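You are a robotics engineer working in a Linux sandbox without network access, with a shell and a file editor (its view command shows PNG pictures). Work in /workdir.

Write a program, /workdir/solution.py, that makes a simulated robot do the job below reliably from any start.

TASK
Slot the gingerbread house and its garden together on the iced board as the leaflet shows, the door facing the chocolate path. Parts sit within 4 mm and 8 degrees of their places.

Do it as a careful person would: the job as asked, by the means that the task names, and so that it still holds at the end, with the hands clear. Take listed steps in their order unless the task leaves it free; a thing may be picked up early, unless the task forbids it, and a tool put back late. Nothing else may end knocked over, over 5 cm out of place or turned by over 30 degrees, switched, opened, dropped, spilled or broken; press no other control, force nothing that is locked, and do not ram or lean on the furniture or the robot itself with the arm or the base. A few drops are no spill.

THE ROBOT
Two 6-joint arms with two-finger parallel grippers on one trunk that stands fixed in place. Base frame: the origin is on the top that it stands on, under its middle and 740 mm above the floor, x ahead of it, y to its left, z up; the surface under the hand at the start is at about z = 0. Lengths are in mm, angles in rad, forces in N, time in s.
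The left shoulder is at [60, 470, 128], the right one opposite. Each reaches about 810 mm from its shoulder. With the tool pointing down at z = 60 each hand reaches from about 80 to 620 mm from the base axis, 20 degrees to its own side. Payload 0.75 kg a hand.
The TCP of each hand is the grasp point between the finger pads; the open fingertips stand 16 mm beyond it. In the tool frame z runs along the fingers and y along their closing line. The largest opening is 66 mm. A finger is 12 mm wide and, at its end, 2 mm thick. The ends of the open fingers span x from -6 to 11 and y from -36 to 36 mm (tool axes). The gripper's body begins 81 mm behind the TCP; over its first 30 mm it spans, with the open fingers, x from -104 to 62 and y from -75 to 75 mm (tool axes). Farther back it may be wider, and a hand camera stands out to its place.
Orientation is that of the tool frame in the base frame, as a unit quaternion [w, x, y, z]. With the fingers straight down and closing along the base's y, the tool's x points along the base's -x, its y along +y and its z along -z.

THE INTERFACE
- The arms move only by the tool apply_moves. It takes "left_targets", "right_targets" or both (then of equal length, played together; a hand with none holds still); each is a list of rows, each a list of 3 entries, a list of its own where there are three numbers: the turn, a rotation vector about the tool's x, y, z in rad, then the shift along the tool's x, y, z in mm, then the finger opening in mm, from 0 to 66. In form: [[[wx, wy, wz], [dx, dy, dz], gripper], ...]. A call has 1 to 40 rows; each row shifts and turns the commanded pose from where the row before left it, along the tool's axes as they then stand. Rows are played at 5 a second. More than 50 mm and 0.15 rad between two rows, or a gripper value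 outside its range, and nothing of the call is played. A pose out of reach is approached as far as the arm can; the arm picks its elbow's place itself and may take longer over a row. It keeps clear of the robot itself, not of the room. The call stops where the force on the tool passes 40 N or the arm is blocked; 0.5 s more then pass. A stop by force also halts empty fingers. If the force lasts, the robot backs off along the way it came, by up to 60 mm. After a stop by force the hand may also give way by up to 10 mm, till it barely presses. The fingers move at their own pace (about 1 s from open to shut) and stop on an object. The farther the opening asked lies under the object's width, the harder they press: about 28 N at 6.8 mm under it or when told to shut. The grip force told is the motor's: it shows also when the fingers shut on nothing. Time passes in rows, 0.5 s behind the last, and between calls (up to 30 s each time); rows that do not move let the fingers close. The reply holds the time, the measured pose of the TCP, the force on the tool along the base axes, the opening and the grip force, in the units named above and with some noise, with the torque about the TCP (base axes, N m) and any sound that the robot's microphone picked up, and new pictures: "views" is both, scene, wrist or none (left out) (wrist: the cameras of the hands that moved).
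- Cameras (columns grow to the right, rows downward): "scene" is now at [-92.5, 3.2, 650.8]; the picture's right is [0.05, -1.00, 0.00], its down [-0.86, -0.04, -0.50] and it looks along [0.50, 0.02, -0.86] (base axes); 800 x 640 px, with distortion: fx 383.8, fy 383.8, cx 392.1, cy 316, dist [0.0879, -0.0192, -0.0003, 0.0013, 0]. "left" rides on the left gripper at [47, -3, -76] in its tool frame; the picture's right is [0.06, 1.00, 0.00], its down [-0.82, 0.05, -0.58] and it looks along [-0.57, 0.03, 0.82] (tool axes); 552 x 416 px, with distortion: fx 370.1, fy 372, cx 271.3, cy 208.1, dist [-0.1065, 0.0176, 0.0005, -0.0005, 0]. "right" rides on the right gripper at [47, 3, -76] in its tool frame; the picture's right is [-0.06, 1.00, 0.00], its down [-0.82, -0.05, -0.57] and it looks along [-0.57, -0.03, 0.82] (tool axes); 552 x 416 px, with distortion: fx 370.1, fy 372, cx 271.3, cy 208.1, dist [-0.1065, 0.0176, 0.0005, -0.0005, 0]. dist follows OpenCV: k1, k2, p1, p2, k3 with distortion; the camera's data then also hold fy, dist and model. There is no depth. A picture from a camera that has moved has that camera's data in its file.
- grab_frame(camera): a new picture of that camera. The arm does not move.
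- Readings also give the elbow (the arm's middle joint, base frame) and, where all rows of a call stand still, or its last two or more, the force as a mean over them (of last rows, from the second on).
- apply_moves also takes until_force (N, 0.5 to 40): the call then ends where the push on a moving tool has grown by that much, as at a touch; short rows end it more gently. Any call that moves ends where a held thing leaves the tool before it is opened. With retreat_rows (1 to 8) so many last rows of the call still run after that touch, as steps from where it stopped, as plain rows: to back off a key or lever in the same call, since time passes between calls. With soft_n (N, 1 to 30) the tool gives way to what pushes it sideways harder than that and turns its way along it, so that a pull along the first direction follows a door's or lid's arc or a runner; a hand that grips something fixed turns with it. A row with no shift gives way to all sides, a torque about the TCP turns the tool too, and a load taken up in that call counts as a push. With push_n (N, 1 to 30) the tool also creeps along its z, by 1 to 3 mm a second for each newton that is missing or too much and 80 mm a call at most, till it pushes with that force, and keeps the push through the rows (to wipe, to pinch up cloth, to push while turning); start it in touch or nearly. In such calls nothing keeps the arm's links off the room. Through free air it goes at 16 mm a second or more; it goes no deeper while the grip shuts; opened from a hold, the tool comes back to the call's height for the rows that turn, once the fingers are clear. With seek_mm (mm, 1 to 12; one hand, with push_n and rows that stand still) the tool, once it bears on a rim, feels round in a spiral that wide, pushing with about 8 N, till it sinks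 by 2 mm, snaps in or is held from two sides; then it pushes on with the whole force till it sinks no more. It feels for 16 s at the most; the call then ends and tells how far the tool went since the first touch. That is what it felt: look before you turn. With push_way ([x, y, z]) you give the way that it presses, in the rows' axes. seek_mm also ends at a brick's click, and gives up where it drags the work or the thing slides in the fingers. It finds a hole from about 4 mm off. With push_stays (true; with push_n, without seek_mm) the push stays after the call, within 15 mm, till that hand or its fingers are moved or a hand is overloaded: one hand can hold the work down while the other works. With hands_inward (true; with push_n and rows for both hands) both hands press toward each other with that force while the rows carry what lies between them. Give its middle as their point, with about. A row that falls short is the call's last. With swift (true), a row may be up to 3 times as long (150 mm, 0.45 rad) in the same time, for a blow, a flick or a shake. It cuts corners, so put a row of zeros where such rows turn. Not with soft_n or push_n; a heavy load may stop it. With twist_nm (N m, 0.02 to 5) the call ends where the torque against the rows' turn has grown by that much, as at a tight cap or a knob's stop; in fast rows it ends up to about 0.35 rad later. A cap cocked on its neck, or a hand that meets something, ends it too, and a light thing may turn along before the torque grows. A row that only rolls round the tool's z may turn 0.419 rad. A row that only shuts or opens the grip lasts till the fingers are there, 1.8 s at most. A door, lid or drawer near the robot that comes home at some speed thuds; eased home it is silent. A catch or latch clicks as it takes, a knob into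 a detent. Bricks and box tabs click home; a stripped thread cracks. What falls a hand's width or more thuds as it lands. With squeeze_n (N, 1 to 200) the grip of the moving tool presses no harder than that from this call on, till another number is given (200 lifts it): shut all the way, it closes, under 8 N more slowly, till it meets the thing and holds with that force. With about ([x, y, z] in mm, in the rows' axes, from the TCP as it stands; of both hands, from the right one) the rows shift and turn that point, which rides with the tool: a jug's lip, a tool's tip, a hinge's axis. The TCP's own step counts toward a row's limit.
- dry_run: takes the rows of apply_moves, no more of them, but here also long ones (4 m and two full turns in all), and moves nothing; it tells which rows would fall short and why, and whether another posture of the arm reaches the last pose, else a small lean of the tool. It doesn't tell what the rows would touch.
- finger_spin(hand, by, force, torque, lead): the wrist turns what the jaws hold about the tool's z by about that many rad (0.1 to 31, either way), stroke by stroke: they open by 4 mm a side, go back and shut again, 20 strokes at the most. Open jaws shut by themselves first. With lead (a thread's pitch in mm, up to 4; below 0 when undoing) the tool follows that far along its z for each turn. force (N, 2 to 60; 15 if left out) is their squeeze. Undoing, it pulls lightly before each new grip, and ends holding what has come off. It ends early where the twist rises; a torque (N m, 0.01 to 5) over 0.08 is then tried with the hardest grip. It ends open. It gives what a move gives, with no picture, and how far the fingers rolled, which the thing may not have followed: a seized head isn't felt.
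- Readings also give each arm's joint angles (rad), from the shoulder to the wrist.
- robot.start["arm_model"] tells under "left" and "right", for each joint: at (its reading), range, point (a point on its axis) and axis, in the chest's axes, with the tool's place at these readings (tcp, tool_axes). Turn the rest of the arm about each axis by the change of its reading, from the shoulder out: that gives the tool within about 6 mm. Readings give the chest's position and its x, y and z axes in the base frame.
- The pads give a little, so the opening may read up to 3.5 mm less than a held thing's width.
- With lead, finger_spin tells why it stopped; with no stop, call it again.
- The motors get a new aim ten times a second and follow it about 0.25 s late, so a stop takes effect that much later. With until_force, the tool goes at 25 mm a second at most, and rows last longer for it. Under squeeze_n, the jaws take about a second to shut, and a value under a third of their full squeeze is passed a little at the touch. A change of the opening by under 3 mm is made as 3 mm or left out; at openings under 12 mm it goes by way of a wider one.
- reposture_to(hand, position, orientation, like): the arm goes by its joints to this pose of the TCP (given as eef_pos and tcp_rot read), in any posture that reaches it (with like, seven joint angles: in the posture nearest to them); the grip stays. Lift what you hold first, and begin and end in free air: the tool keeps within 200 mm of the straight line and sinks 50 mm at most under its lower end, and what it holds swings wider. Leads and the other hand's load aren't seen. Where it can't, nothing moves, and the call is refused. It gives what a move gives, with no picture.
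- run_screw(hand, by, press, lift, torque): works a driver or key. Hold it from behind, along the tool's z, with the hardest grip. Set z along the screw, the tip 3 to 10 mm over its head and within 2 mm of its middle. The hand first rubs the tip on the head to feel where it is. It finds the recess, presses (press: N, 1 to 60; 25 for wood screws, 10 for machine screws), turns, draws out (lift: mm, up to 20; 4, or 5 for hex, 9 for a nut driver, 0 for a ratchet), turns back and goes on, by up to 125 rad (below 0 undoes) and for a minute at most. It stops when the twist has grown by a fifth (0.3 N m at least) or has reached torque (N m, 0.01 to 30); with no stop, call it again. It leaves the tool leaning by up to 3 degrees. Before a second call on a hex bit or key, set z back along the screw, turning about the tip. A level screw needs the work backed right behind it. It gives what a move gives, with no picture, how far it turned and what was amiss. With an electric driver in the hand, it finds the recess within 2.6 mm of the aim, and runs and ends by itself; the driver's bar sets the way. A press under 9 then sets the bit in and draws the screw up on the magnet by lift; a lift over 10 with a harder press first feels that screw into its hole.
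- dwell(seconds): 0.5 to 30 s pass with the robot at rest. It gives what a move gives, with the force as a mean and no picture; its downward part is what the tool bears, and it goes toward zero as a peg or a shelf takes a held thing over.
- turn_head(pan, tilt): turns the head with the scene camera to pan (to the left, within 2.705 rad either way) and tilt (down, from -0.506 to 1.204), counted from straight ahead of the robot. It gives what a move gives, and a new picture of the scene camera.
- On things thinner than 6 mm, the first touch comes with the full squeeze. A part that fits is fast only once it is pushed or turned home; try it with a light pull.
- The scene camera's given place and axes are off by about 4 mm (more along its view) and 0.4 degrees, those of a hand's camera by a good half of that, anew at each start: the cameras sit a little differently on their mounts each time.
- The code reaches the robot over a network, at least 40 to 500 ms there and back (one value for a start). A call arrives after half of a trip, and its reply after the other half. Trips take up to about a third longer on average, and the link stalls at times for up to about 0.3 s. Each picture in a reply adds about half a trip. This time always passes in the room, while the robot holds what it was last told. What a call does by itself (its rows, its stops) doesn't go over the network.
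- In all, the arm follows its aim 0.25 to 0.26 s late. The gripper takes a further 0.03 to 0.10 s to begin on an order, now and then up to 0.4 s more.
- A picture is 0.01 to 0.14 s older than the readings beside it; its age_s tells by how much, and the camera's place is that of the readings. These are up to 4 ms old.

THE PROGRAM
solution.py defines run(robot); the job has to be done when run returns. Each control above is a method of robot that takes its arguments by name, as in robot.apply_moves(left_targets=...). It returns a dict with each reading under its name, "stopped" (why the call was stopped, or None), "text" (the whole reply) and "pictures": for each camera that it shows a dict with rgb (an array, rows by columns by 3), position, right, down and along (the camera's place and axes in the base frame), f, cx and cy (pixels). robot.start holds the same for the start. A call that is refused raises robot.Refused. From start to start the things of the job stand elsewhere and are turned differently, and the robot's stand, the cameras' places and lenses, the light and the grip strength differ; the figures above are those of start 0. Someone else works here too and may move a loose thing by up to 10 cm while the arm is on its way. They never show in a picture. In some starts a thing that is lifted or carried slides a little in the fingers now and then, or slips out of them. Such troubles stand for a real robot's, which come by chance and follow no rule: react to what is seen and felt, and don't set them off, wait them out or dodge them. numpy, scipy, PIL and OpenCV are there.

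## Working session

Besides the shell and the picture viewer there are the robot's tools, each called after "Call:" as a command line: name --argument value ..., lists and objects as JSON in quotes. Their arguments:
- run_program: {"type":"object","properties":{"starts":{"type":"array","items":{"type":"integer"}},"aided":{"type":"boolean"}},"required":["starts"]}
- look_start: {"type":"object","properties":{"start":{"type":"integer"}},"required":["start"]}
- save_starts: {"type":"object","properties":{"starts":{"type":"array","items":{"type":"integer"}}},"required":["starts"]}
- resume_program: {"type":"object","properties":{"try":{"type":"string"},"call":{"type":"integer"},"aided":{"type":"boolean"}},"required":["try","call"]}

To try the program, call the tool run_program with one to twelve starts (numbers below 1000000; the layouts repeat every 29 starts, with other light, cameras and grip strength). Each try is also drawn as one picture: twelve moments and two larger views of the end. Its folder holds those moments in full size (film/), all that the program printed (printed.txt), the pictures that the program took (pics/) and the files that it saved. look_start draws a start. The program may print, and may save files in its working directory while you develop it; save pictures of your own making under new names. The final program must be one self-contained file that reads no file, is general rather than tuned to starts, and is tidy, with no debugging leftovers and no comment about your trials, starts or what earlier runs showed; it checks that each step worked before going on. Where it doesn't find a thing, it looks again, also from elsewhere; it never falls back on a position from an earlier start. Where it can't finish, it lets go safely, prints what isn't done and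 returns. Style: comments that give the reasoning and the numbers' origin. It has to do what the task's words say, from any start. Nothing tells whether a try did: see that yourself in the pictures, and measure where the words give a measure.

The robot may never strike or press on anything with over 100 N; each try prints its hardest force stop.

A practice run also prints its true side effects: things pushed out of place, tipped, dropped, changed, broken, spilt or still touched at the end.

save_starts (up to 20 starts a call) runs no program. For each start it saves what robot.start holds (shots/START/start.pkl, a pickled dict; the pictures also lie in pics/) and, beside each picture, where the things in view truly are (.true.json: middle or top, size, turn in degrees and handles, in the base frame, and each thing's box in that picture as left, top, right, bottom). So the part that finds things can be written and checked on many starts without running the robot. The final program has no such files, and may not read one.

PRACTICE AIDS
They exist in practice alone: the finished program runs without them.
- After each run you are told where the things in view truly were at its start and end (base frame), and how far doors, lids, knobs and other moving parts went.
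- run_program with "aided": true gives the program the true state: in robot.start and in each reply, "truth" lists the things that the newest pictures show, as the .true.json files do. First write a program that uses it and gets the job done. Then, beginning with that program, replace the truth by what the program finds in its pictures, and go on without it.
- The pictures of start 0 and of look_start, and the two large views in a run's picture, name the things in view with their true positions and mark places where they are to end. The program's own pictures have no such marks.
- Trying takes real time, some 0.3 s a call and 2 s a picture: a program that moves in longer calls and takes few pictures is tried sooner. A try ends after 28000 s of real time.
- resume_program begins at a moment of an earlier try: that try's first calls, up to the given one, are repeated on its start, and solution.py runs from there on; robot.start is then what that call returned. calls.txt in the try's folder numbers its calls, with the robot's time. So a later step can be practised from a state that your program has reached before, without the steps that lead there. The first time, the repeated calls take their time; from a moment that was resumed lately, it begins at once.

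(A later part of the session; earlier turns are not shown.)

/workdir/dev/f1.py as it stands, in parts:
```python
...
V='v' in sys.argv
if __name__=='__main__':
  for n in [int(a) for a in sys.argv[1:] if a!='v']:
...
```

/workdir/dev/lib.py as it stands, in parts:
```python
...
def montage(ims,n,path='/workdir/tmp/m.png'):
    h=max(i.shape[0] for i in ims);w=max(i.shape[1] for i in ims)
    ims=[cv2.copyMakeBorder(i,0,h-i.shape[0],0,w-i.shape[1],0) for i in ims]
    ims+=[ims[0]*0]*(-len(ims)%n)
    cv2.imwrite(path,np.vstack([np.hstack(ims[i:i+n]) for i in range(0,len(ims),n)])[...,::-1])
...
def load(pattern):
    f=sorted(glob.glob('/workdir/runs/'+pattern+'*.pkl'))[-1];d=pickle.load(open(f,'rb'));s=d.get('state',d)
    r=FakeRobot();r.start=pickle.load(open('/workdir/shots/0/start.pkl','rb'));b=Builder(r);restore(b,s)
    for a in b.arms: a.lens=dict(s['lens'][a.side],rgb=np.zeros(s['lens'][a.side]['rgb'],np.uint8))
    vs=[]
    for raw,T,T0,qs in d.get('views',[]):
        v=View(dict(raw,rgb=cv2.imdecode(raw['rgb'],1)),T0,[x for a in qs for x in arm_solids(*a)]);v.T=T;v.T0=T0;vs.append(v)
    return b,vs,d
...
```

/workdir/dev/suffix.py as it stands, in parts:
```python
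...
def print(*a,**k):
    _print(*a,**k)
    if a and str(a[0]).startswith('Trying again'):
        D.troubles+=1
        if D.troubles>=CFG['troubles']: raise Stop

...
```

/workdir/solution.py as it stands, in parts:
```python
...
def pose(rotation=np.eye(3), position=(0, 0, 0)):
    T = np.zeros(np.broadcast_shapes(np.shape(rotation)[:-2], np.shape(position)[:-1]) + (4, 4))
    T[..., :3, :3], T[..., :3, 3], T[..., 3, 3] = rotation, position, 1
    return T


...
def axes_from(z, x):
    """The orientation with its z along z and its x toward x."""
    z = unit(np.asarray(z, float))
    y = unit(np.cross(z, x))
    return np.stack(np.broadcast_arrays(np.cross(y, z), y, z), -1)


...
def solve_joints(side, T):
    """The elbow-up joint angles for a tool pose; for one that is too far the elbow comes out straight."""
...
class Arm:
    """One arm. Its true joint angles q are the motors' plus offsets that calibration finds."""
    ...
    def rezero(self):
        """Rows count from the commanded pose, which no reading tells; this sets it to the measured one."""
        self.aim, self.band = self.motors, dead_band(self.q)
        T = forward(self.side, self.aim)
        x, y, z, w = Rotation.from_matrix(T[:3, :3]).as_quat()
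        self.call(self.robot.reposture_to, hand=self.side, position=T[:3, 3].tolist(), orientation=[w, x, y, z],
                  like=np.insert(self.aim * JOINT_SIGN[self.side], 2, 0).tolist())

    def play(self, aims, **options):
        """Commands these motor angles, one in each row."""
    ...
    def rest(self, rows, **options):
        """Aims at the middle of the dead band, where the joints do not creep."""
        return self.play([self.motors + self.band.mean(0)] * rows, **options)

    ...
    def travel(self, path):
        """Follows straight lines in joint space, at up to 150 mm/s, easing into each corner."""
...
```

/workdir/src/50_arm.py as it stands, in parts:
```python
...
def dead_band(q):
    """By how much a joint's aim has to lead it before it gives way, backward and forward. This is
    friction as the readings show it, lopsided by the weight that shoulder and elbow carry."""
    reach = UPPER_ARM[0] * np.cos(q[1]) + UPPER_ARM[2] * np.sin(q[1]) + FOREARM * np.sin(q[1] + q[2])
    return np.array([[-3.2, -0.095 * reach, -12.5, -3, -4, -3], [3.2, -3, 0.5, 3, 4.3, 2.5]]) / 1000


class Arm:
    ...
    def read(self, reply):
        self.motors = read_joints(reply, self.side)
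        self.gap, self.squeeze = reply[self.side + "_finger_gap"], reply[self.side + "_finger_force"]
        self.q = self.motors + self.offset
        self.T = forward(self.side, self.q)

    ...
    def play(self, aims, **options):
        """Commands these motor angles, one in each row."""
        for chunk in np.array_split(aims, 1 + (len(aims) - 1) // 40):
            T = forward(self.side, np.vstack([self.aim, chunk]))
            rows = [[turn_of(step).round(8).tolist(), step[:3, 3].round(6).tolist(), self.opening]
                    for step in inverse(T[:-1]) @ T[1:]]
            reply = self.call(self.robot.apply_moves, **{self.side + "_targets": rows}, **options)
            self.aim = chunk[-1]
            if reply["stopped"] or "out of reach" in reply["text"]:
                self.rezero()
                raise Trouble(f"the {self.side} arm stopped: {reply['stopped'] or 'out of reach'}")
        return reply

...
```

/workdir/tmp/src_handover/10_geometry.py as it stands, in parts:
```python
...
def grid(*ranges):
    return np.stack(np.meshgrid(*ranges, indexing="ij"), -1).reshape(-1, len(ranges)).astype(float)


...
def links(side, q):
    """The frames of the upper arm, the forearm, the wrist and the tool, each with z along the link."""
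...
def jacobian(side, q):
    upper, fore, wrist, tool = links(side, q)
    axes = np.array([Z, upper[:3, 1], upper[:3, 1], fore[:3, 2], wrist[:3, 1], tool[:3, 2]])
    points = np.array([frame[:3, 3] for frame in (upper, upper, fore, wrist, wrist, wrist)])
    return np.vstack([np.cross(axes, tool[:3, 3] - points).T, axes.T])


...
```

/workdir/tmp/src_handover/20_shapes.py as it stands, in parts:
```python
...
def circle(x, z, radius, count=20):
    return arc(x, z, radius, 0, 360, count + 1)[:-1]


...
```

```bash
cd /workdir && ls -d runs/*/calls.pkl | tr '\n' ' ' && cat dev/lib.py | head -60 && sed -n 60,159p src/10_geometry.py
```

```text
runs/017_start21/calls.pkl runs/020_start21/calls.pkl runs/022_start21/calls.pkl runs/023_start21/calls.pkl runs/031_start0/calls.pkl runs/053_start0/calls.pkl runs/053_start21/calls.pkl import sys,pickle,glob,time,json
sys.path.insert(0,'/workdir/dev')
for f in sorted(glob.glob('/workdir/src/[1-8]*.py')): exec(compile(open(f).read(),f,'exec'))
np.set_printoptions(suppress=True,linewidth=200,precision=2)
def overlay(view,things,others=None,s=2,crop=None,robot=False):
    im=cv2.resize(view.rgb,None,fx=s,fy=s,interpolation=cv2.INTER_CUBIC)
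    for t in things:
        m=view.visible_marks(t,others if others is not None else things)
        if not len(m): continue
        uv,n,_=view.edges(m,t.T);off,cl=view.match(m,uv,n,2)
        for p,o,c in zip(uv,off,cl):
            col=(0,255,0) if c>0 and abs(o)<.8 else (255,255,0) if c>0 else (255,0,255)
            cv2.circle(im,tuple(np.round(((p+.5)*s-.5)*8).astype(int)),8,col,-1,cv2.LINE_AA,3)
    if robot:
        g=grid(np.arange(0,view.size[0],6),np.arange(0,view.size[1],6));P=np.c_[(g-view.centre)/view.focal,np.ones(len(g))]*900
        for p in g[hidden(P,np.zeros(3),view.robot,1.5)]: cv2.circle(im,tuple((p*s).astype(int)),1,(0,160,255),-1)
    if crop is not None:
        c=view.pixels(apply(inverse(view.T),crop[0]))*s;w,h=crop[1:]
        im=cv2.getRectSubPix(im,(w,h),(float(round(c[0]))+.5*(w%2==0),float(round(c[1]))+.5*(h%2==0)))
    return im
def montage(ims,n,path='/workdir/tmp/m.png'):
    h=max(i.shape[0] for i in ims);w=max(i.shape[1] for i in ims)
    ims=[cv2.copyMakeBorder(i,0,h-i.shape[0],0,w-i.shape[1],0) for i in ims]
    ims+=[ims[0]*0]*(-len(ims)%n)
    cv2.imwrite(path,np.vstack([np.hstack(ims[i:i+n]) for i in range(0,len(ims),n)])[...,::-1])
def label(im,t):
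    im=im.copy();cv2.putText(im,t,(4,16),0,.5,(0,0,0),3);cv2.putText(im,t,(4,16),0,.5,(255,255,0),1);return im
def logview(l):
    side=l['side'];p=l['o']['pictures'][side];o=l['o']
    rs=hand_solids(l['T'],o[side+'_finger_gap'])
    rs=hand_solids(l['Tc']@inverse(camera_pose(p))@read_tool(o,side),o[side+'_finger_gap'])
    if l.get('holder') is not None: rs+=hand_solids(l['holder'],o[('left' if side=='right' else 'right')+'_finger_gap'])
    return View(p,l['Tc'].copy(),rs)
def truth_of(o):
    t=o['truth'];return t['things'] if isinstance(t,dict) else t

LEAF={0:(517,-199,-85),1:(527,-233,-87),2:(516,-236,-90),3:(526,-259,-87),4:(518,-231,-91),5:(514,-301,-86),6:(533,-308,-85),7:(505,-293,-91),8:(513,-254,-96),9:(535,-297,-88),10:(492,-294,-91),11:(518,-285,-92),12:(523,-273,-87),13:(526,-235,-88),14:(524,-247,-95),15:(497,-262,-89),16:(470,-244,-87),17:(510,-232,-94),18:(519,-269,-94),19:(514,-289,-88),20:(461,-283,-91),21:(526,-224,-92),22:(467,-311,-87),23:(505,-288,-81),24:(502,-281,-98),25:(488,-241,-91),26:(497,-293,-89),27:(525,-224,-87),28:(509,-226,-92)}
def true_room(n):
    tr=json.load(open(f'/workdir/shots/{n}/pics/000_scene.true.json'))['things'];room=Room()
    def named(k): return [t for t in tr if k in t['name']]
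    b=named('iced')[0];room.board.T=level(*b['centre'][:2],0,b['yaw'])
    d=named('door')[0];room.rack.T=level(*d['centre'][:2],0,d['yaw'])
    f=min(named('fence'),key=lambda t:t['centre'][0]);room.tray.T=level(*f['centre'][:2],0,f['yaw'])
    x,y,a=LEAF[n];room.leaflet.T=level(x,y,0,a)
    room.fittings=[room.board,room.leaflet,room.rack,room.tray]
    for p,t in zip(room.parts[10:],named('roof')+named('chim')+named('lolli')):
        R=spin(Z,t['yaw'])@spin(X,t['tilt'])
        if p.name=='chimney' and t['tilt']>80 and t['centre'][2]>16: R=spin(Z,t['yaw'])@spin(Y,90)
        p.T=shift(t['centre'])@R@shift(-p.shape.middle())
    for p in room.parts: p.known=True
    return room
def desc(g):
    return '%s w%.0f z%s x%s b%d c%.1f'%(apply(g['T'],PINCH).round(),g['width'],g['T'][:3,2].round(1),g['T'][:3,0].round(1),g['back'],g['cost'])
def why(room,side,part,P,lift,top=3):
    res=[]
    for g in all_grips(part.kind):
        tool=P@g['T'];qs=solve_joints(side,np.array([tool,tool@shift(-g['back']*Z),shift(lift)@tool]))
        if joint_room(qs[0])<-0.1: continue
        op=np.array([g["width"]+SPARE]*2+[g['width']])
        c=clearance(side,qs,op,solids_of(room.things(part)))

def inverse(T):
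    R = np.swapaxes(T[..., :3, :3], -1, -2)
    return pose(R, -(R @ T[..., :3, 3:])[..., 0])


def apply(T, points):
    moved = np.atleast_2d(points) @ np.swapaxes(T[..., :3, :3], -1, -2) + T[..., None, :3, 3]
    return moved if np.ndim(points) > 1 else moved[..., 0, :]


def norm(v):
    return np.linalg.norm(v, axis=-1)


def unit(v):
    return v / (norm(v)[..., None] + 1e-12)


def turn_of(T):
    return Rotation.from_matrix(T[..., :3, :3]).as_rotvec()


def axes_from(z, x):
    """The orientation with its z along z and its x toward x."""
    z = unit(np.asarray(z, float))
    y = unit(np.cross(z, x))
    return np.stack(np.broadcast_arrays(np.cross(y, z), y, z), -1)


def grid(*ranges):
    return np.stack(np.meshgrid(*ranges, indexing="ij"), -1).reshape(-1, len(ranges)).astype(float)


# --------------------------------------------------------------------------- kinematics
# The figures are those of robot.start["arm_model"]. Joint angles are kept in the right
# arm's sense for both arms: waist, shoulder, elbow, forearm roll, wrist pitch, wrist roll.

SHOULDER = {"left": np.array([60., 470, 128]), "right": np.array([60., -470, 128])}
JOINT_SIGN = {"left": np.array([-1, 1, 1, -1, 1, -1]), "right": np.ones(6)}
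UPPER_ARM, FOREARM, HAND = np.array([59.55, 0, 300]), 300., 200.
# Well inside the joints' ranges, and away from a straight elbow (0.2)
# and a straight wrist (0), where the robot's own solver would differ.
JOINT_LOW = np.array([-1.9, -0.8, 0.36, -2.85, 0.3, -2.9])
JOINT_HIGH = np.array([1.9, 1.1, 2.75, 2.85, 2.14, 2.9])


def links(side, q):
    """The frames of the upper arm, the forearm, the wrist and the tool, each with z along the link."""
    q = np.moveaxis(q, -1, 0)
    upper = pose(rot(Z, q[0]) @ rot(Y, q[1]), SHOULDER[side])
    fore = upper @ pose(rot(Y, q[2]) @ rot(Z, q[3]), UPPER_ARM)
    wrist = fore @ pose(rot(Y, q[4]), FOREARM * Z)
    return upper, fore, wrist, wrist @ pose(rot(Z, q[5]), HAND * Z)


def forward(side, q):
    return links(side, q)[3]


def jacobian(side, q):
    upper, fore, wrist, tool = links(side, q)
    axes = np.array([Z, upper[:3, 1], upper[:3, 1], fore[:3, 2], wrist[:3, 1], tool[:3, 2]])
    points = np.array([frame[:3, 3] for frame in (upper, upper, fore, wrist, wrist, wrist)])
    return np.vstack([np.cross(axes, tool[:3, 3] - points).T, axes.T])


def solve_joints(side, T):
    """The elbow-up joint angles for a tool pose; for one that is too far the elbow comes out straight."""
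    d = T[..., :3, 3] - HAND * T[..., :3, 2] - SHOULDER[side]
    upper, crook = norm(UPPER_ARM), np.arctan2(UPPER_ARM[0], UPPER_ARM[2])
    bend = np.arccos(np.clip((norm(d) ** 2 - upper ** 2 - FOREARM ** 2) / (2 * upper * FOREARM), -1, 1))
    waist, elbow = np.arctan2(d[..., 1], d[..., 0]), bend + crook
    shoulder = (np.arctan2(norm(d[..., :2]), d[..., 2]) - crook
                - np.arctan2(FOREARM * np.sin(bend), upper + FOREARM * np.cos(bend)))
    M = rot(Y, -shoulder - elbow) @ rot(Z, -waist) @ T[..., :3, :3]
    return np.stack([waist, shoulder, elbow, np.arctan2(M[..., 1, 2], M[..., 0, 2]),
                     np.arccos(np.clip(M[..., 2, 2], -1, 1)), np.arctan2(M[..., 2, 1], -M[..., 2, 0])], -1)


def joint_room(q):
    """How far the tightest joint is from its limit; below 0 out of reach."""
    return np.minimum(q - JOINT_LOW, JOINT_HIGH - q).min(-1)


def read_tool(reply, side):
    w, x, y, z = reply[side + "_tcp_rot"]
    return pose(Rotation.from_quat([x, y, z, w]).as_matrix(), reply[side + "_eef_pos"])


def read_joints(reply, side):
    """The motors' angles. Each reading is rounded, so angles and tool pose are blended by their steps."""
    q = np.delete(reply[side + "_joint angles"], 2) * JOINT_SIGN[side]
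    told, T = read_tool(reply, side), forward(side, q)
    weight = 1 / np.repeat([0.06, 0.0006, 0.0008], [3, 3, 6])
    gap = np.r_[told[:3, 3] - T[:3, 3], turn_of(told @ inverse(T)), np.zeros(6)]
    rows = np.vstack([jacobian(side, q), np.eye(6)])
    return q + np.linalg.lstsq(rows * weight[:, None], gap * weight, rcond=None)[0]
```

```bash
cd /workdir && cat > dev/b1.py <<'EOF'
from lib import *
import matplotlib
matplotlib.use('Agg')
import matplotlib.pyplot as plt
def grav(side,q):
    # levers: horizontal arms of upper arm, forearm, hand about each joint
    up,fo,wr,to=links(side,q)
    axes=np.array([Z,up[:3,1],up[:3,1],fo[:3,2],wr[:3,1],to[:3,2]])
    pts=np.array([f[:3,3] for f in (up,up,fo,wr,wr,wr)])
    out=np.zeros((6,3))
    for k,(p,n) in enumerate([(fo[:3,3],2),(wr[:3,3],3),(to[:3,3],6)]):
        out[:n,k]=np.einsum('ij,ij->i',axes[:n],np.cross(p-pts[:n],-Z))
    return out
def samples(d):
    C=pickle.load(open(d+'/calls.pkl','rb'));S=[]
    last={}
    for i,c in enumerate(C):
        n,side,name,q,m=c[:5]
        aim=next((e[5] for e in C[i+1:i+400] if e[1]==side),None)
        if aim is None: continue
        if side in last and name=='apply_moves' and last[side][0]==n-1:
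            dq=m-last[side][1]
            if np.abs(dq).max()<.08: S.append((side,q,dq,aim-m,aim-last[side][1],grav(side,q),n))
        last[side]=n,m
    return S
if __name__=='__main__':
  runs=sys.argv[1:]
  fig,ax=plt.subplots(len(runs)*2,4,figsize=(16,3*2*len(runs)))
  for r,run in enumerate(runs):
    S=samples(sorted(glob.glob('runs/'+run+'*'))[-1])
    for s,side in enumerate(('left','right')):
        A=[x for x in S if x[0]==side]
        dq=np.array([x[2] for x in A])*1000;lead=np.array([x[3] for x in A])*1000;G=np.array([x[5] for x in A])
        for k,j in enumerate((1,2,3,4)):
            a=ax[2*r+s,k];x=G[:,j,1 if j<3 else 2] if j!=2 else .5*(G[:,j,1]+G[:,j,2])
            for sel,c in ((np.abs(dq[:,j])<1.5,'0.8'),(dq[:,j]>4,'r'),(dq[:,j]<-4,'b')):
                a.plot(x[sel],lead[sel,j],'.',color=c,ms=4)
            a.set_title('%s %s j%d'%(run,side,j),fontsize=8);a.grid()
  plt.tight_layout();plt.savefig('tmp/m.png',dpi=80)
EOF
./py dev/b1.py 053_start0 053_start21
```

```text
Traceback (most recent call last):
  File "/workdir/dev/b1.py", line 2, in <module>
    import matplotlib
ModuleNotFoundError: No module named 'matplotlib'
```

```bash
cd /workdir && cat > dev/plot.py <<'EOF'
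import numpy as np,cv2
def plot(series,title='',w=380,h=260,xr=None,yr=None,line=False):
    im=np.full((h,w,3),255,np.uint8)
    xs=np.concatenate([np.asarray(s[0],float) for s in series]);ys=np.concatenate([np.asarray(s[1],float) for s in series])
    if not len(xs): return im
    x0,x1=xr or (xs.min(),xs.max()+1e-9);y0,y1=yr or (ys.min(),ys.max()+1e-9)
    px=lambda x:(34+(w-42)*(np.asarray(x,float)-x0)/(x1-x0)).astype(int);py=lambda y:(h-18-(h-34)*(np.asarray(y,float)-y0)/(y1-y0)).astype(int)
    def ticks(a,b):
        s=10**np.floor(np.log10((b-a)/3));s*=next(k for k in (1,2,5,10) if (b-a)/(s*k)<9);return np.arange(np.ceil(a/s),b/s+1e-9)*s
    for t in ticks(x0,x1): cv2.line(im,(int(px(t)),14),(int(px(t)),h-18),(225,)*3);cv2.putText(im,'%g'%round(t,6),(int(px(t))-10,h-5),0,.35,(0,0,0))
    for t in ticks(y0,y1): cv2.line(im,(34,int(py(t))),(w-8,int(py(t))),(225,)*3);cv2.putText(im,'%g'%round(t,6),(2,int(py(t))+4),0,.35,(0,0,0))
    for x,y,c in series:
        P=np.c_[px(x),py(y)]
        if line: cv2.polylines(im,[P.astype(np.int32)],False,c)
        for p in P: cv2.circle(im,(int(p[0]),int(p[1])),1 if line else 2,c,-1)
    cv2.putText(im,title,(36,11),0,.4,(0,0,0));return im
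EOF
python3 - <<'EOF'
s=open('/workdir/dev/b1.py').read()
s=s.replace("import matplotlib\nmatplotlib.use('Agg')\nimport matplotlib.pyplot as plt\n","from plot import plot\n")
s=s[:s.index("  fig,ax")]+'''  ims=[]
  for r,run in enumerate(runs):
    S=samples(sorted(glob.glob('runs/'+run+'*'))[-1])
    for s,side in enumerate(('left','right')):
        A=[x for x in S if x[0]==side]
        dq=np.array([x[2] for x in A])*1000;lead=np.array([x[3] for x in A])*1000;G=np.array([x[5] for x in A])
        for k,j in enumerate((1,2,3,4)):
            x=G[:,j,1 if j<3 else 2] if j!=2 else .5*(G[:,j,1]+G[:,j,2])
            ims.append(plot([(x[sel],lead[sel,j],c) for sel,c in ((np.abs(dq[:,j])<1.5,(190,)*3),(dq[:,j]>4,(255,0,0)),(dq[:,j]<-4,(0,0,255)))],'%s %s j%d'%(run,side,j),yr=[(-70,25),(-45,15),(-25,25),(-25,25)][k]))
  montage(ims,4)
'''
open('/workdir/dev/b1.py','w').write(s)
EOF
./py dev/b1.py 053_start0 053_start21
```

```text
Traceback (most recent call last):
  File "/workdir/dev/b1.py", line 33, in <module>
    x=G[:,j,1 if j<3 else 2] if j!=2 else .5*(G[:,j,1]+G[:,j,2])
      ~^^^^^^^^^^^^^^^^^^^^^
IndexError: too many indices for array: array is 1-dimensional, but 3 were indexed
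```

View /workdir/tmp/m.png

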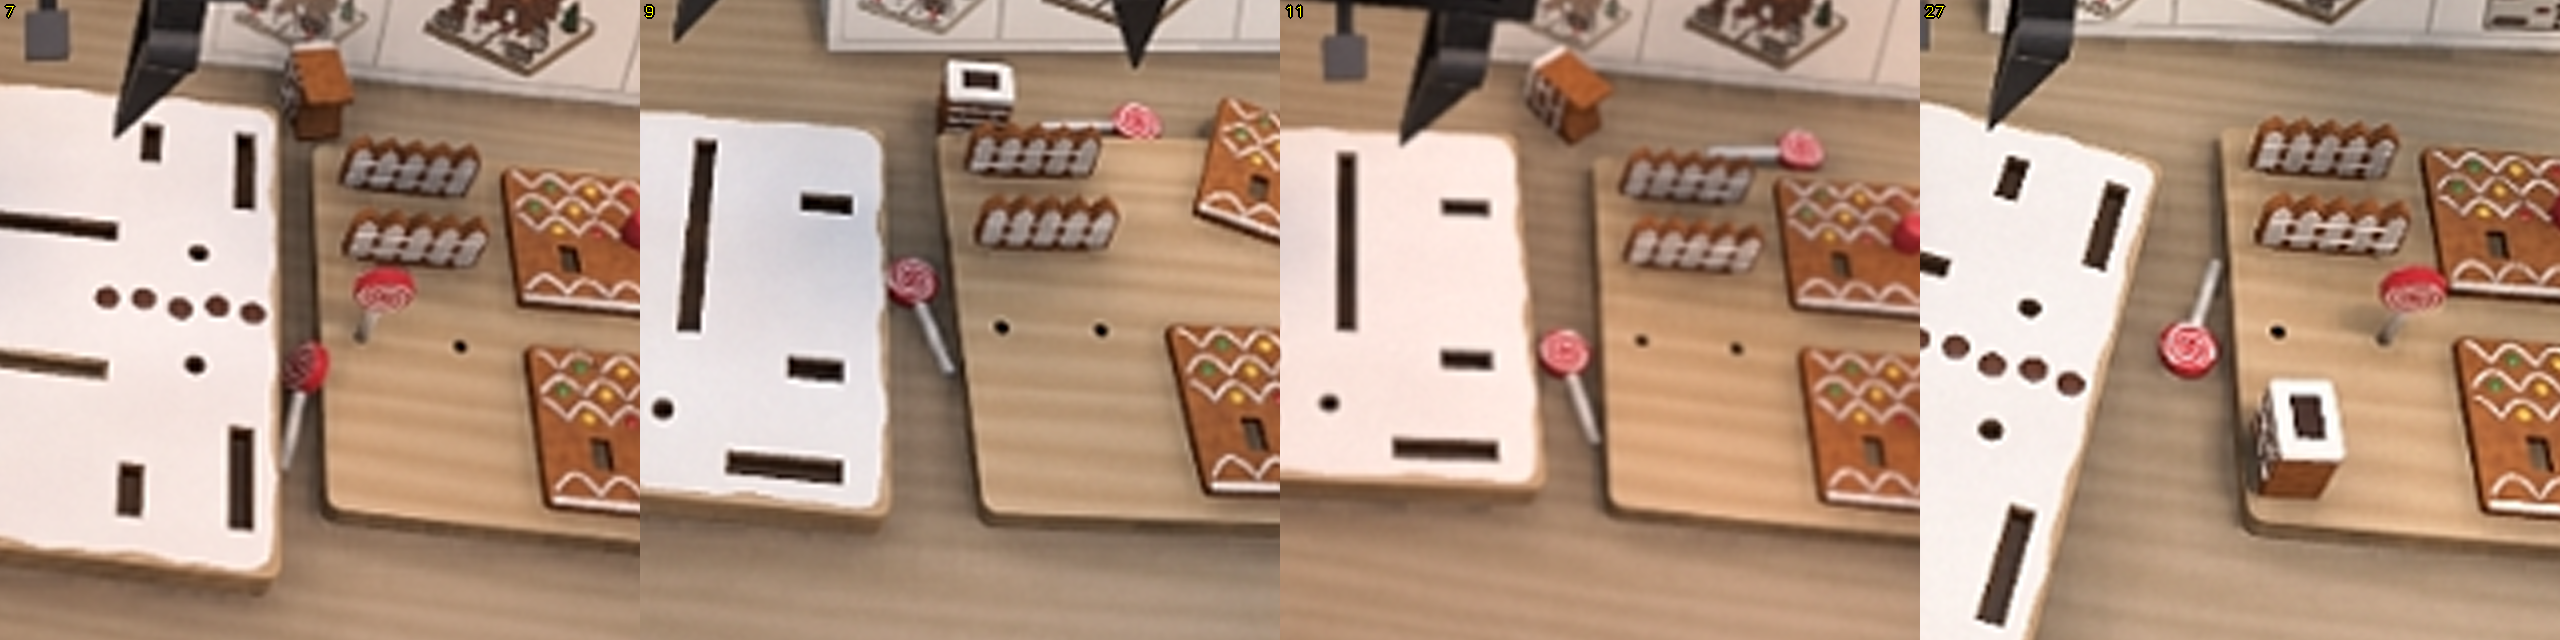

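```bash
cd /workdir && python3 -c "
import pickle,collections
C=pickle.load(open('runs/053_start0/calls.pkl','rb'));print(collections.Counter(c[2] for c in C))"; sed -i "s/ and name=='apply_moves'//" dev/b1.py; ./py dev/b1.py 053_start0 053_start21
```

```text
Counter({'call': 1412})
```

View /workdir/tmp/m.png

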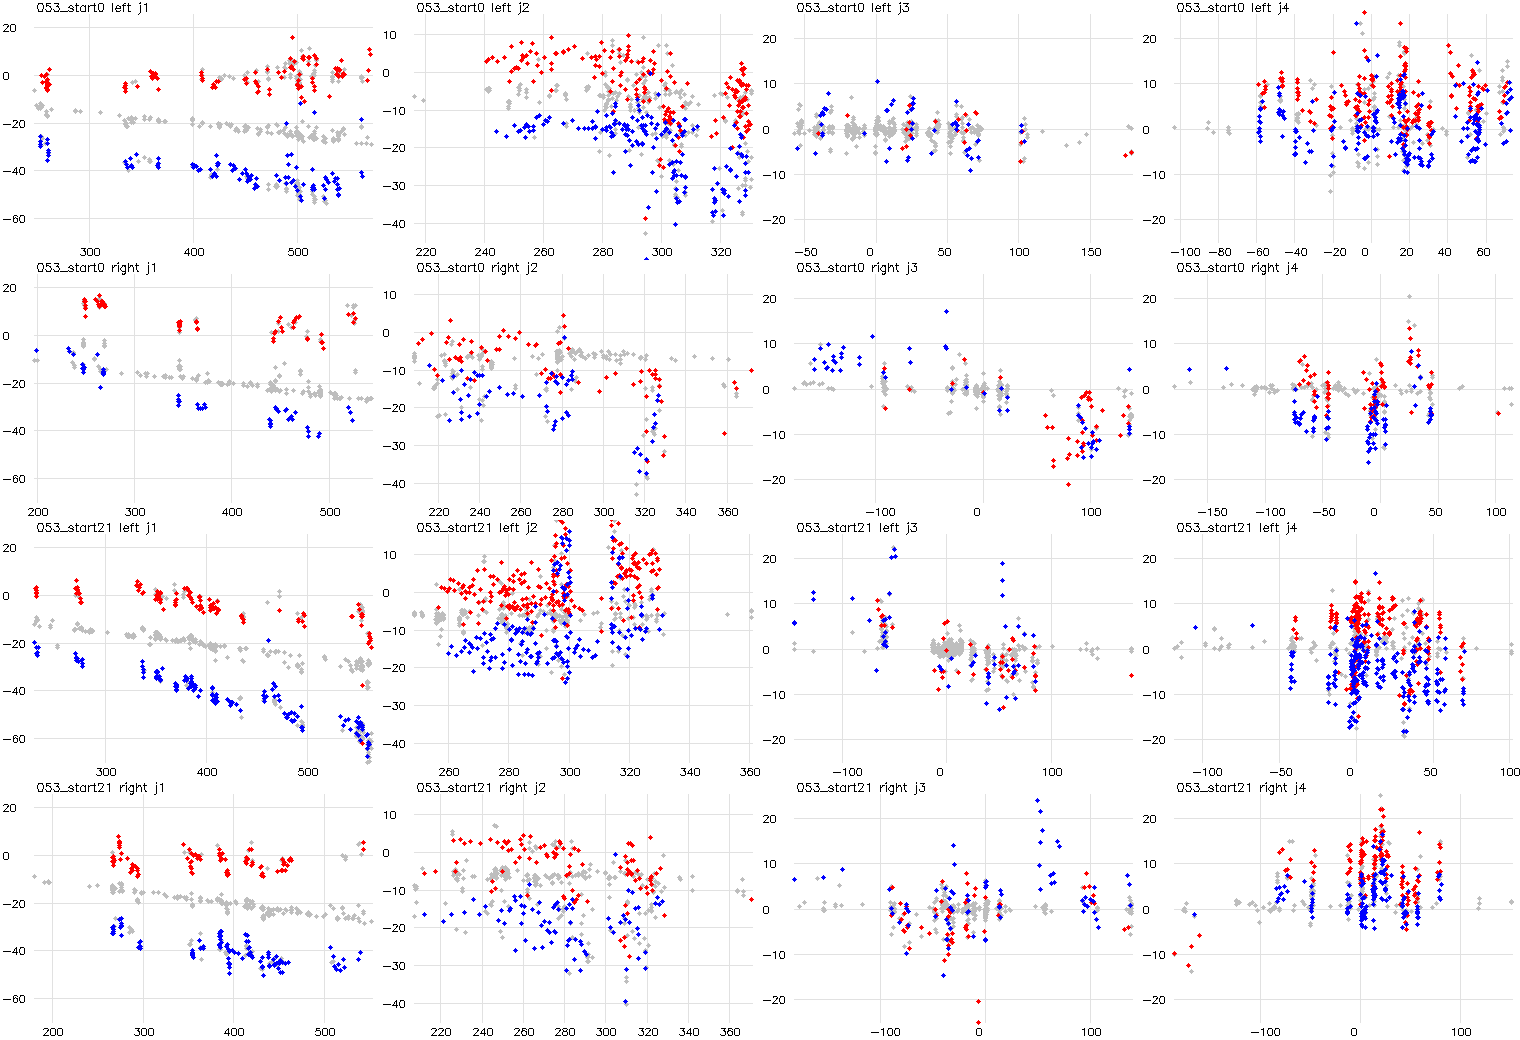

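```bash
cd /workdir && cat mx.sh mk.sh && head -30 tmp/x.py && sed -n 1,40p src/10_geometry.py && head -5 runs/053_start0/calls.txt && ls runs/053_start0 | head -30
```

```text
#!/bin/bash
cd /workdir; cat src/10_geometry.py > solution.py; echo "PINCH=np.array([5.,0,9])" >> solution.py; python3 - <<'P'
import textwrap
s=open('/workdir/dev/xf.py').read().replace('    exec(EXP)',textwrap.indent(open('/workdir/tmp/x.py').read(),'    '))
open('/workdir/solution.py','a').write(s)
P
#!/bin/bash
# mk.sh final | mk.sh "python dict updates"
cd /workdir; cat src/[1-8]*.py > solution.py
if [ "$1" != final ]; then sed "s/^#CFG/CFG.update($1)/" dev/suffix.py >> solution.py; fi
python3 -c "import ast;ast.parse(open('solution.py').read())"; wc -l solution.py
j=0;out=[]
try:
  for k in range(16):
    for t in range(12):
        j+=1;mv((0,0,0),20+j*.37%3,1,squeeze_n=7.9);a=mv((0,0,0),16,1)
        a=mv((0,0,0),9.9,1);a=robot.dwell(seconds=1);s=a[S+'_finger_gap']
        if 9.1<s<10.7: break
    print('%.1f>'%s,end='');go(0,7.9,(1,3));print('|',end='')
  print()
  for o,sq in ((0,12),(0,200)):
    print(o,sq,end=': ')
    for k in range(10):
        mv((0,0,0),18+k*.7,4);r=go(o,sq,(7,))
    print()
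except SystemExit: pass
import collections
import copy
import functools
import itertools

import cv2
import numpy as np
from scipy.optimize import least_squares
from scipy.sparse.csgraph import dijkstra
from scipy.spatial.transform import Rotation

X, Y, Z = np.eye(3)
DEG = np.pi / 180


class Trouble(Exception):
    """A step did not work; the caller looks again and plans anew."""


class NoWay(Trouble):
    """No path was found, and nothing has moved."""


# --------------------------------------------------------------------------- geometry
# Poses are 4 x 4 matrices. Most helpers also take whole stacks of them.

def rot(axis, angle=1.0):
    v = np.asarray(axis, float) * np.asarray(angle, float)[..., None]
    return Rotation.from_rotvec(v.reshape(-1, 3)).as_matrix().reshape(v.shape + (3,))


def pose(rotation=np.eye(3), position=(0, 0, 0)):
    T = np.zeros(np.broadcast_shapes(np.shape(rotation)[:-2], np.shape(position)[:-1]) + (4, 4))
    T[..., :3, :3], T[..., :3, 3], T[..., 3, 3] = rotation, position, 1
    return T


def shift(position):
    return pose(position=position)

1 0.9 s reposture_to
2 1.7 s reposture_to
3 7.9 s apply_moves
4 10.2 s apply_moves
5 11.4 s turn_head
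calls.pkl
calls.txt
dbg
film
film.png
pics
printed.txt
solution.py
state_0071.pkl
state_0130.pkl
state_0212.pkl
state_0397.pkl
state_0558.pkl
state_0592.pkl
state_0662.pkl
state_0740.pkl
state_0818.pkl
state_0886.pkl
state_0940.pkl
state_1007.pkl
state_1091.pkl
state_1164.pkl
state_1235.pkl
```

```bash
cd /workdir && cat > mx2.sh <<'EOF'
#!/bin/bash
cd /workdir; cat src/[1-7]*.py > solution.py; cat tmp/x.py >> solution.py; python3 -c "import ast;ast.parse(open('solution.py').read())"
EOF
chmod +x mx2.sh; cat > tmp/x.py <<'EOF'

import pickle
def run(robot):
    both=[];arm=Arm(robot,'left',both);both.append(arm);rng=np.random.default_rng(0);L=[]
    arm.rezero()
    def log(tag,r):
        L.append(dict(tag=tag,aim=arm.aim.copy(),m=arm.motors.copy(),w=np.r_[r['left_ft_force'],r['left_moment']],t=r['t']))
    for k,(p,z) in enumerate([((228,-65,230),(0.1,-.35,-1)),((300,200,230),(0,0,-1))]):
        T=pose(axes_from(z,(0,1.,0)),p);q=solve_joints('left',T)
        arm.travel([arm.q,q]);log((k,'travel'),arm.rest(3));base=arm.aim.copy()
        half=(arm.band[1]-arm.band[0])/2
        for i in range(40):
            a=base+rng.uniform(-1,1,6)*half*.9;log((k,'rand'),arm.play([a]*3))
        for j in range(6):
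            for s in list(np.arange(0,16,3))+list(np.arange(15,-16,-3))+list(np.arange(-15,1,3)):
                a=base.copy();a[j]+=s/1000*(1.5 if j==1 else 1);log((k,'j%d'%j),arm.play([a]*3))
    pickle.dump(L,open('log.pkl','wb'));print(robot.dwell(seconds=1)['text'])
EOF
./mx2.sh
```

```text
(no output)
```

Call:
run_program --starts '[0]' --aided true

```text
start 0: the program ran to its end; ended at 463 s after 362 calls; force stops 0; side effects: none; picture: runs/054_start0/film.png
truly, at the start (base frame, mm): iced house board middle [325.0, 35.0, 13.0], turned -90.0 degrees; gingerbread side wall middle [299.0, 388.0, 54.0], turned -80.0 degrees; door gable middle [348.0, 396.0, 67.0], turned -80.0 degrees; gingerbread roof panel middle [265.0, -364.0, 32.0], turned 7.0 degrees; biscuit tree middle [418.0, 286.0, 56.0], turned -80.0 degrees; biscuit fence middle [399.0, -218.0, 33.0], turned -83.0 degrees; lollipop middle [267.0, -155.0, 5.0], turned 137.0 degrees; gingerbread side wall middle [250.0, 379.0, 54.0], turned -80.0 degrees; window gable middle [398.0, 405.0, 67.0], turned -80.0 degrees; gingerbread roof panel middle [384.0, -349.0, 32.0], turned 7.0 degrees; biscuit tree middle [369.0, 278.0, 56.0], turned -80.0 degrees; biscuit fence middle [349.0, -224.0, 33.0], turned -83.0 degrees; lollipop middle [390.0, -118.0, 31.0], turned 138.0 degrees; gingerbread chimney middle [295.0, -227.0, 41.0], turned -94.0 degrees; gingerbread man middle [319.0, 269.0, 54.0], turned -80.0 degrees; biscuit snowman middle [270.0, 261.0, 54.0], turned -80.0 degrees
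truly, at the end (base frame, mm): iced house board middle [325.0, 35.0, 13.0], turned -90.0 degrees; gingerbread side wall middle [299.0, 388.0, 54.0], turned -80.0 degrees; door gable middle [348.0, 396.0, 67.0], turned -80.0 degrees; gingerbread roof panel middle [265.0, -364.0, 32.0], turned 7.0 degrees; biscuit tree middle [418.0, 286.0, 56.0], turned -80.0 degrees; biscuit fence middle [399.0, -218.0, 33.0], turned -83.0 degrees; lollipop middle [267.0, -155.0, 5.0], turned 137.0 degrees; gingerbread side wall middle [250.0, 379.0, 54.0], turned -80.0 degrees; window gable middle [398.0, 405.0, 67.0], turned -80.0 degrees; gingerbread roof panel middle [384.0, -349.0, 32.0], turned 7.0 degrees; biscuit tree middle [369.0, 278.0, 56.0], turned -80.0 degrees; biscuit fence middle [349.0, -224.0, 33.0], turned -83.0 degrees; lollipop middle [390.0, -118.0, 31.0], turned 138.0 degrees; gingerbread chimney middle [295.0, -227.0, 41.0], turned -94.0 degrees; gingerbread man middle [319.0, 269.0, 54.0], turned -80.0 degrees; biscuit snowman middle [270.0, 261.0, 54.0], turned -80.0 degrees
t: 462.9
left_eef_pos: [299.4, 199.5, 231.4]
left_tcp_rot: [0.005, 0.705, 0.709, -0.001]
left_ft_force: [1.9, -2.9, 3.4]
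left_mean force: [2.81, -2.72, 3.12]
left_moment: [0.11, 0.23, 0.04]
left_finger_gap: 66.0
left_finger_force: 0.0
left_joint angles: [0.846, -0.002, 0.0, 1.562, 0.002, 1.571, -0.719]
left_elbow: [98.9, 425.9, 428.0]
right_eef_pos: [413.0, -412.9, 270.6]
right_tcp_rot: [-0.006, 0.0, 1.0, -0.003]
right_ft_force: [-1.0, 1.7, 0.2]
right_mean force: [0.14, -0.08, 0.05]
right_moment: [0.0, 0.01, 0.02]
right_finger_gap: 66.0
right_finger_force: 0.0
right_joint angles: [0.162, 0.012, 0.0, 1.414, -0.003, 1.728, 0.161]
right_elbow: [123.0, -460.0, 427.1]
chest position: [-0.1, 0.0, 128.0]
chest axes: [[1.0, 0.0, 0.0], [0.0, 1.0, 0.0], [0.0, 0.0, 1.0]]
head pan, tilt: [0.047, 1.044]
```

```bash
cd /workdir && cat > dev/b2.py <<'EOF'
from lib import *
from plot import plot
L=pickle.load(open(sorted(glob.glob('runs/*/log.pkl'))[-1],'rb'))
ims=[]
for k in (0,1):
    A=[l for l in L if l['tag'][0]==k]
    for l in A:
        J=jacobian('left',l['m']);l['tau']=-(J[:3].T@l['w'][:3]/1000+J[3:].T@l['w'][3:]);l['lead']=1000*(l['aim']-l['m'])
    R=[l for l in A if l['tag'][1]=='rand']
    tau=np.array([l['tau'] for l in R]);lead=np.array([l['lead'] for l in R])
    print('q',R[0]['m'],'moved',1000*np.ptp([l['m'] for l in R],axis=0))
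    M=np.linalg.lstsq(np.c_[lead,np.ones(len(R))],tau,rcond=None)[0];print((M.T*1000).round(),(tau-np.c_[lead,np.ones(len(R))]@M).std(0))
    for j in range(6):
        S=[l for l in A if l['tag'][1]=='j%d'%j]
        ims.append(plot([([l['lead'][j] for l in S],[l['tau'][j] for l in S],(255,0,0))],'k%d j%d tau vs lead'%(k,j),line=True,w=300,h=230))
    for j in range(6):
        S=[l for l in A if l['tag'][1]=='j%d'%j]
        ims.append(plot([([1000*(l['aim'][j]-S[0]['aim'][j]) for l in S],[1000*(l['m'][j]-S[0]['m'][j]) for l in S],(0,0,255))],'k%d j%d m vs aim'%(k,j),line=True,w=300,h=230))
montage(ims,6)
EOF
./py dev/b2.py
```

```text
q [-1.26  0.51  0.88 -0.01  1.41  0.33] moved [ 3.13  6.62 16.16  6.38 18.79  6.74]
[[  91.    1.    5.   -5.  -24.  -16.   29.]
 [ -64.   -8.  177.   13.  335.  101. 1050.]
 [-154. -104.  281.   -1.  574.  171.   -9.]
 [  50.    1.    1.    9.   -5.   -9.   12.]
 [-110.  -99.  196.  -10.  396.  106. -489.]
 [   9.   -0.   -2.    6.   -1.    2.  -26.]] [0.25 0.94 1.53 0.09 0.97 0.02]
q [-0.85  0.    1.56  0.    1.58  0.72] moved [5.46 3.51 5.68 4.08 9.69 9.76]
[[  52.    3.  -14.   -2.  -33.  -10.  -78.]
 [ -31.   27.  147.  -37.   82.  -24. 1141.]
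 [-112.  -66.  313.  -71.  249. -130.  653.]
 [  35.    4.   -7.    6.  -23.  -10.   17.]
 [ -51.  -60.  135.  -12.  139.  -53. -201.]
 [  -0.   -0.   -1.   -2.   -3.   -2.   -7.]] [0.2  0.28 0.76 0.11 0.31 0.02]
```

View /workdir/tmp/m.png

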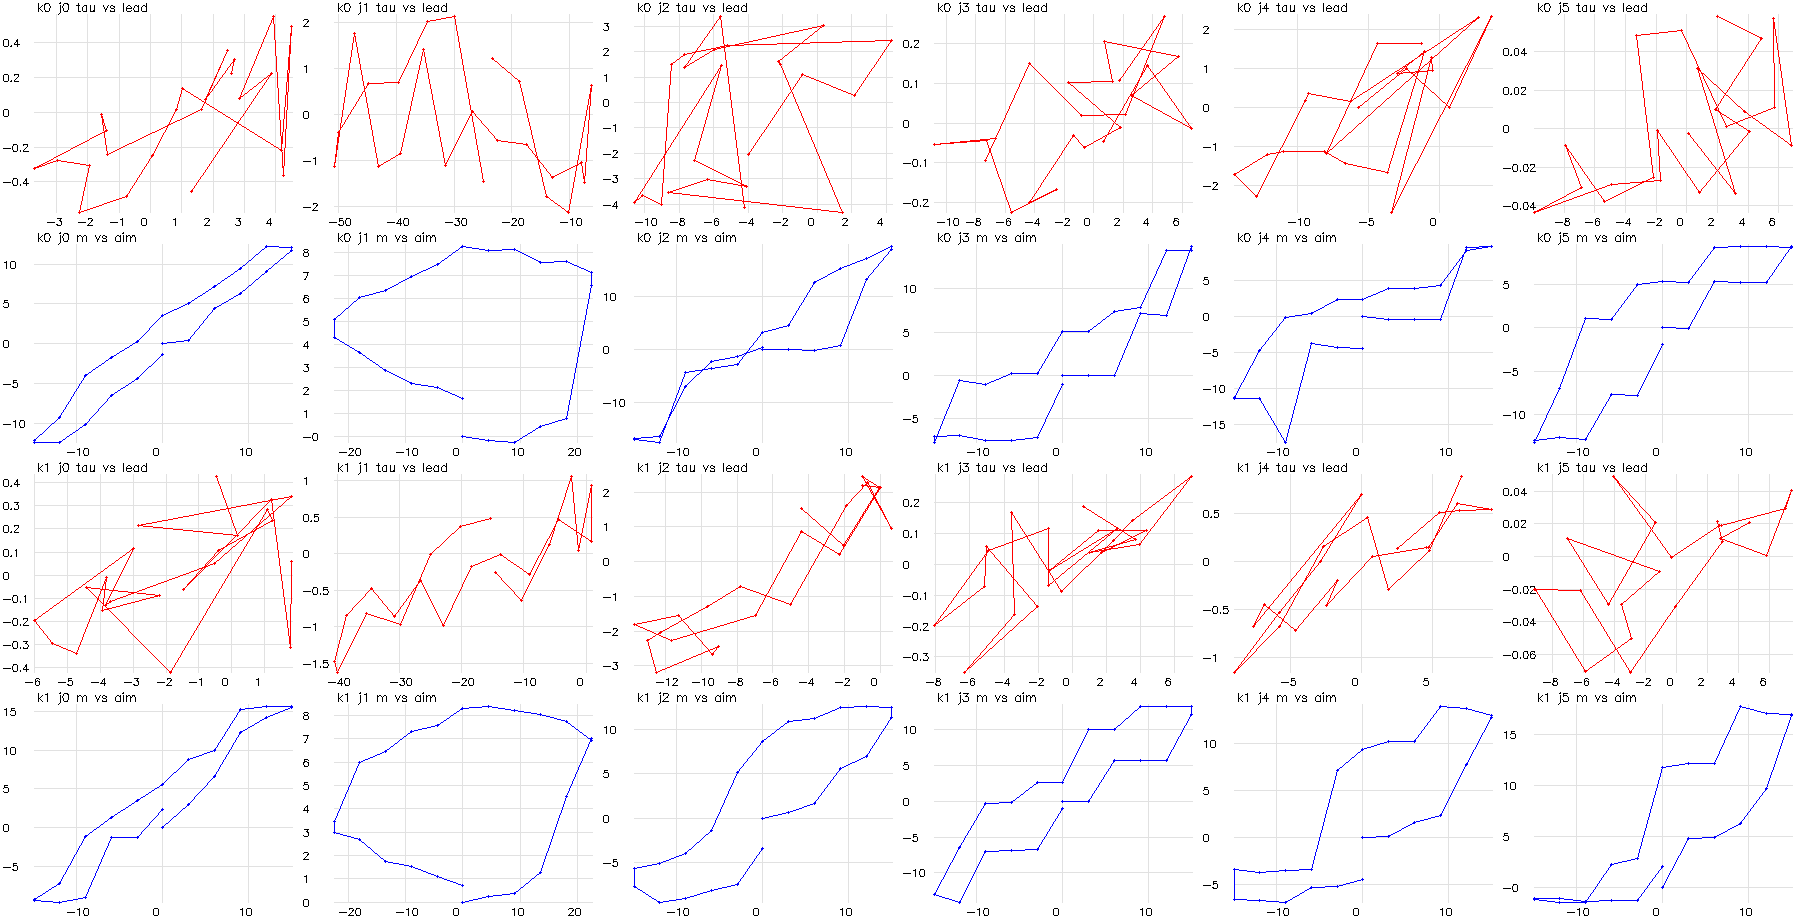

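```bash
cd /workdir && grep -c . runs/053_start0/calls.txt; grep reposture runs/053_start0/calls.txt runs/053_start21/calls.txt; cat > dev/b3.py <<'EOF'
from b1 import *
ims=[]
for run in sys.argv[1:]:
    S=samples(sorted(glob.glob('runs/'+run+'*'))[-1])
    for side in ('left','right'):
        A=[x for x in S if x[0]==side]
        dq=np.array([x[2] for x in A])*1000;lead=np.array([x[3] for x in A])*1000;n=np.array([x[6] for x in A]);B=np.array([dead_band(x[1]) for x in A])*1000
        for j in (0,1,2,4):
            ims.append(plot([(n[sel],lead[sel,j]-B[sel,k,j],c) for sel,c,k in ((dq[:,j]>4,(255,0,0),1),(dq[:,j]<-4,(0,0,255),0))],'%s %s j%d'%(run,side,j),yr=(-30,30),w=460,h=220))
montage(ims,4)
EOF
./py dev/b3.py 053_start0 053_start21
```

```text
1412
runs/053_start0/calls.txt:1 0.9 s reposture_to
runs/053_start0/calls.txt:2 1.7 s reposture_to
runs/053_start21/calls.txt:1 0.8 s reposture_to
runs/053_start21/calls.txt:2 1.7 s reposture_to
```

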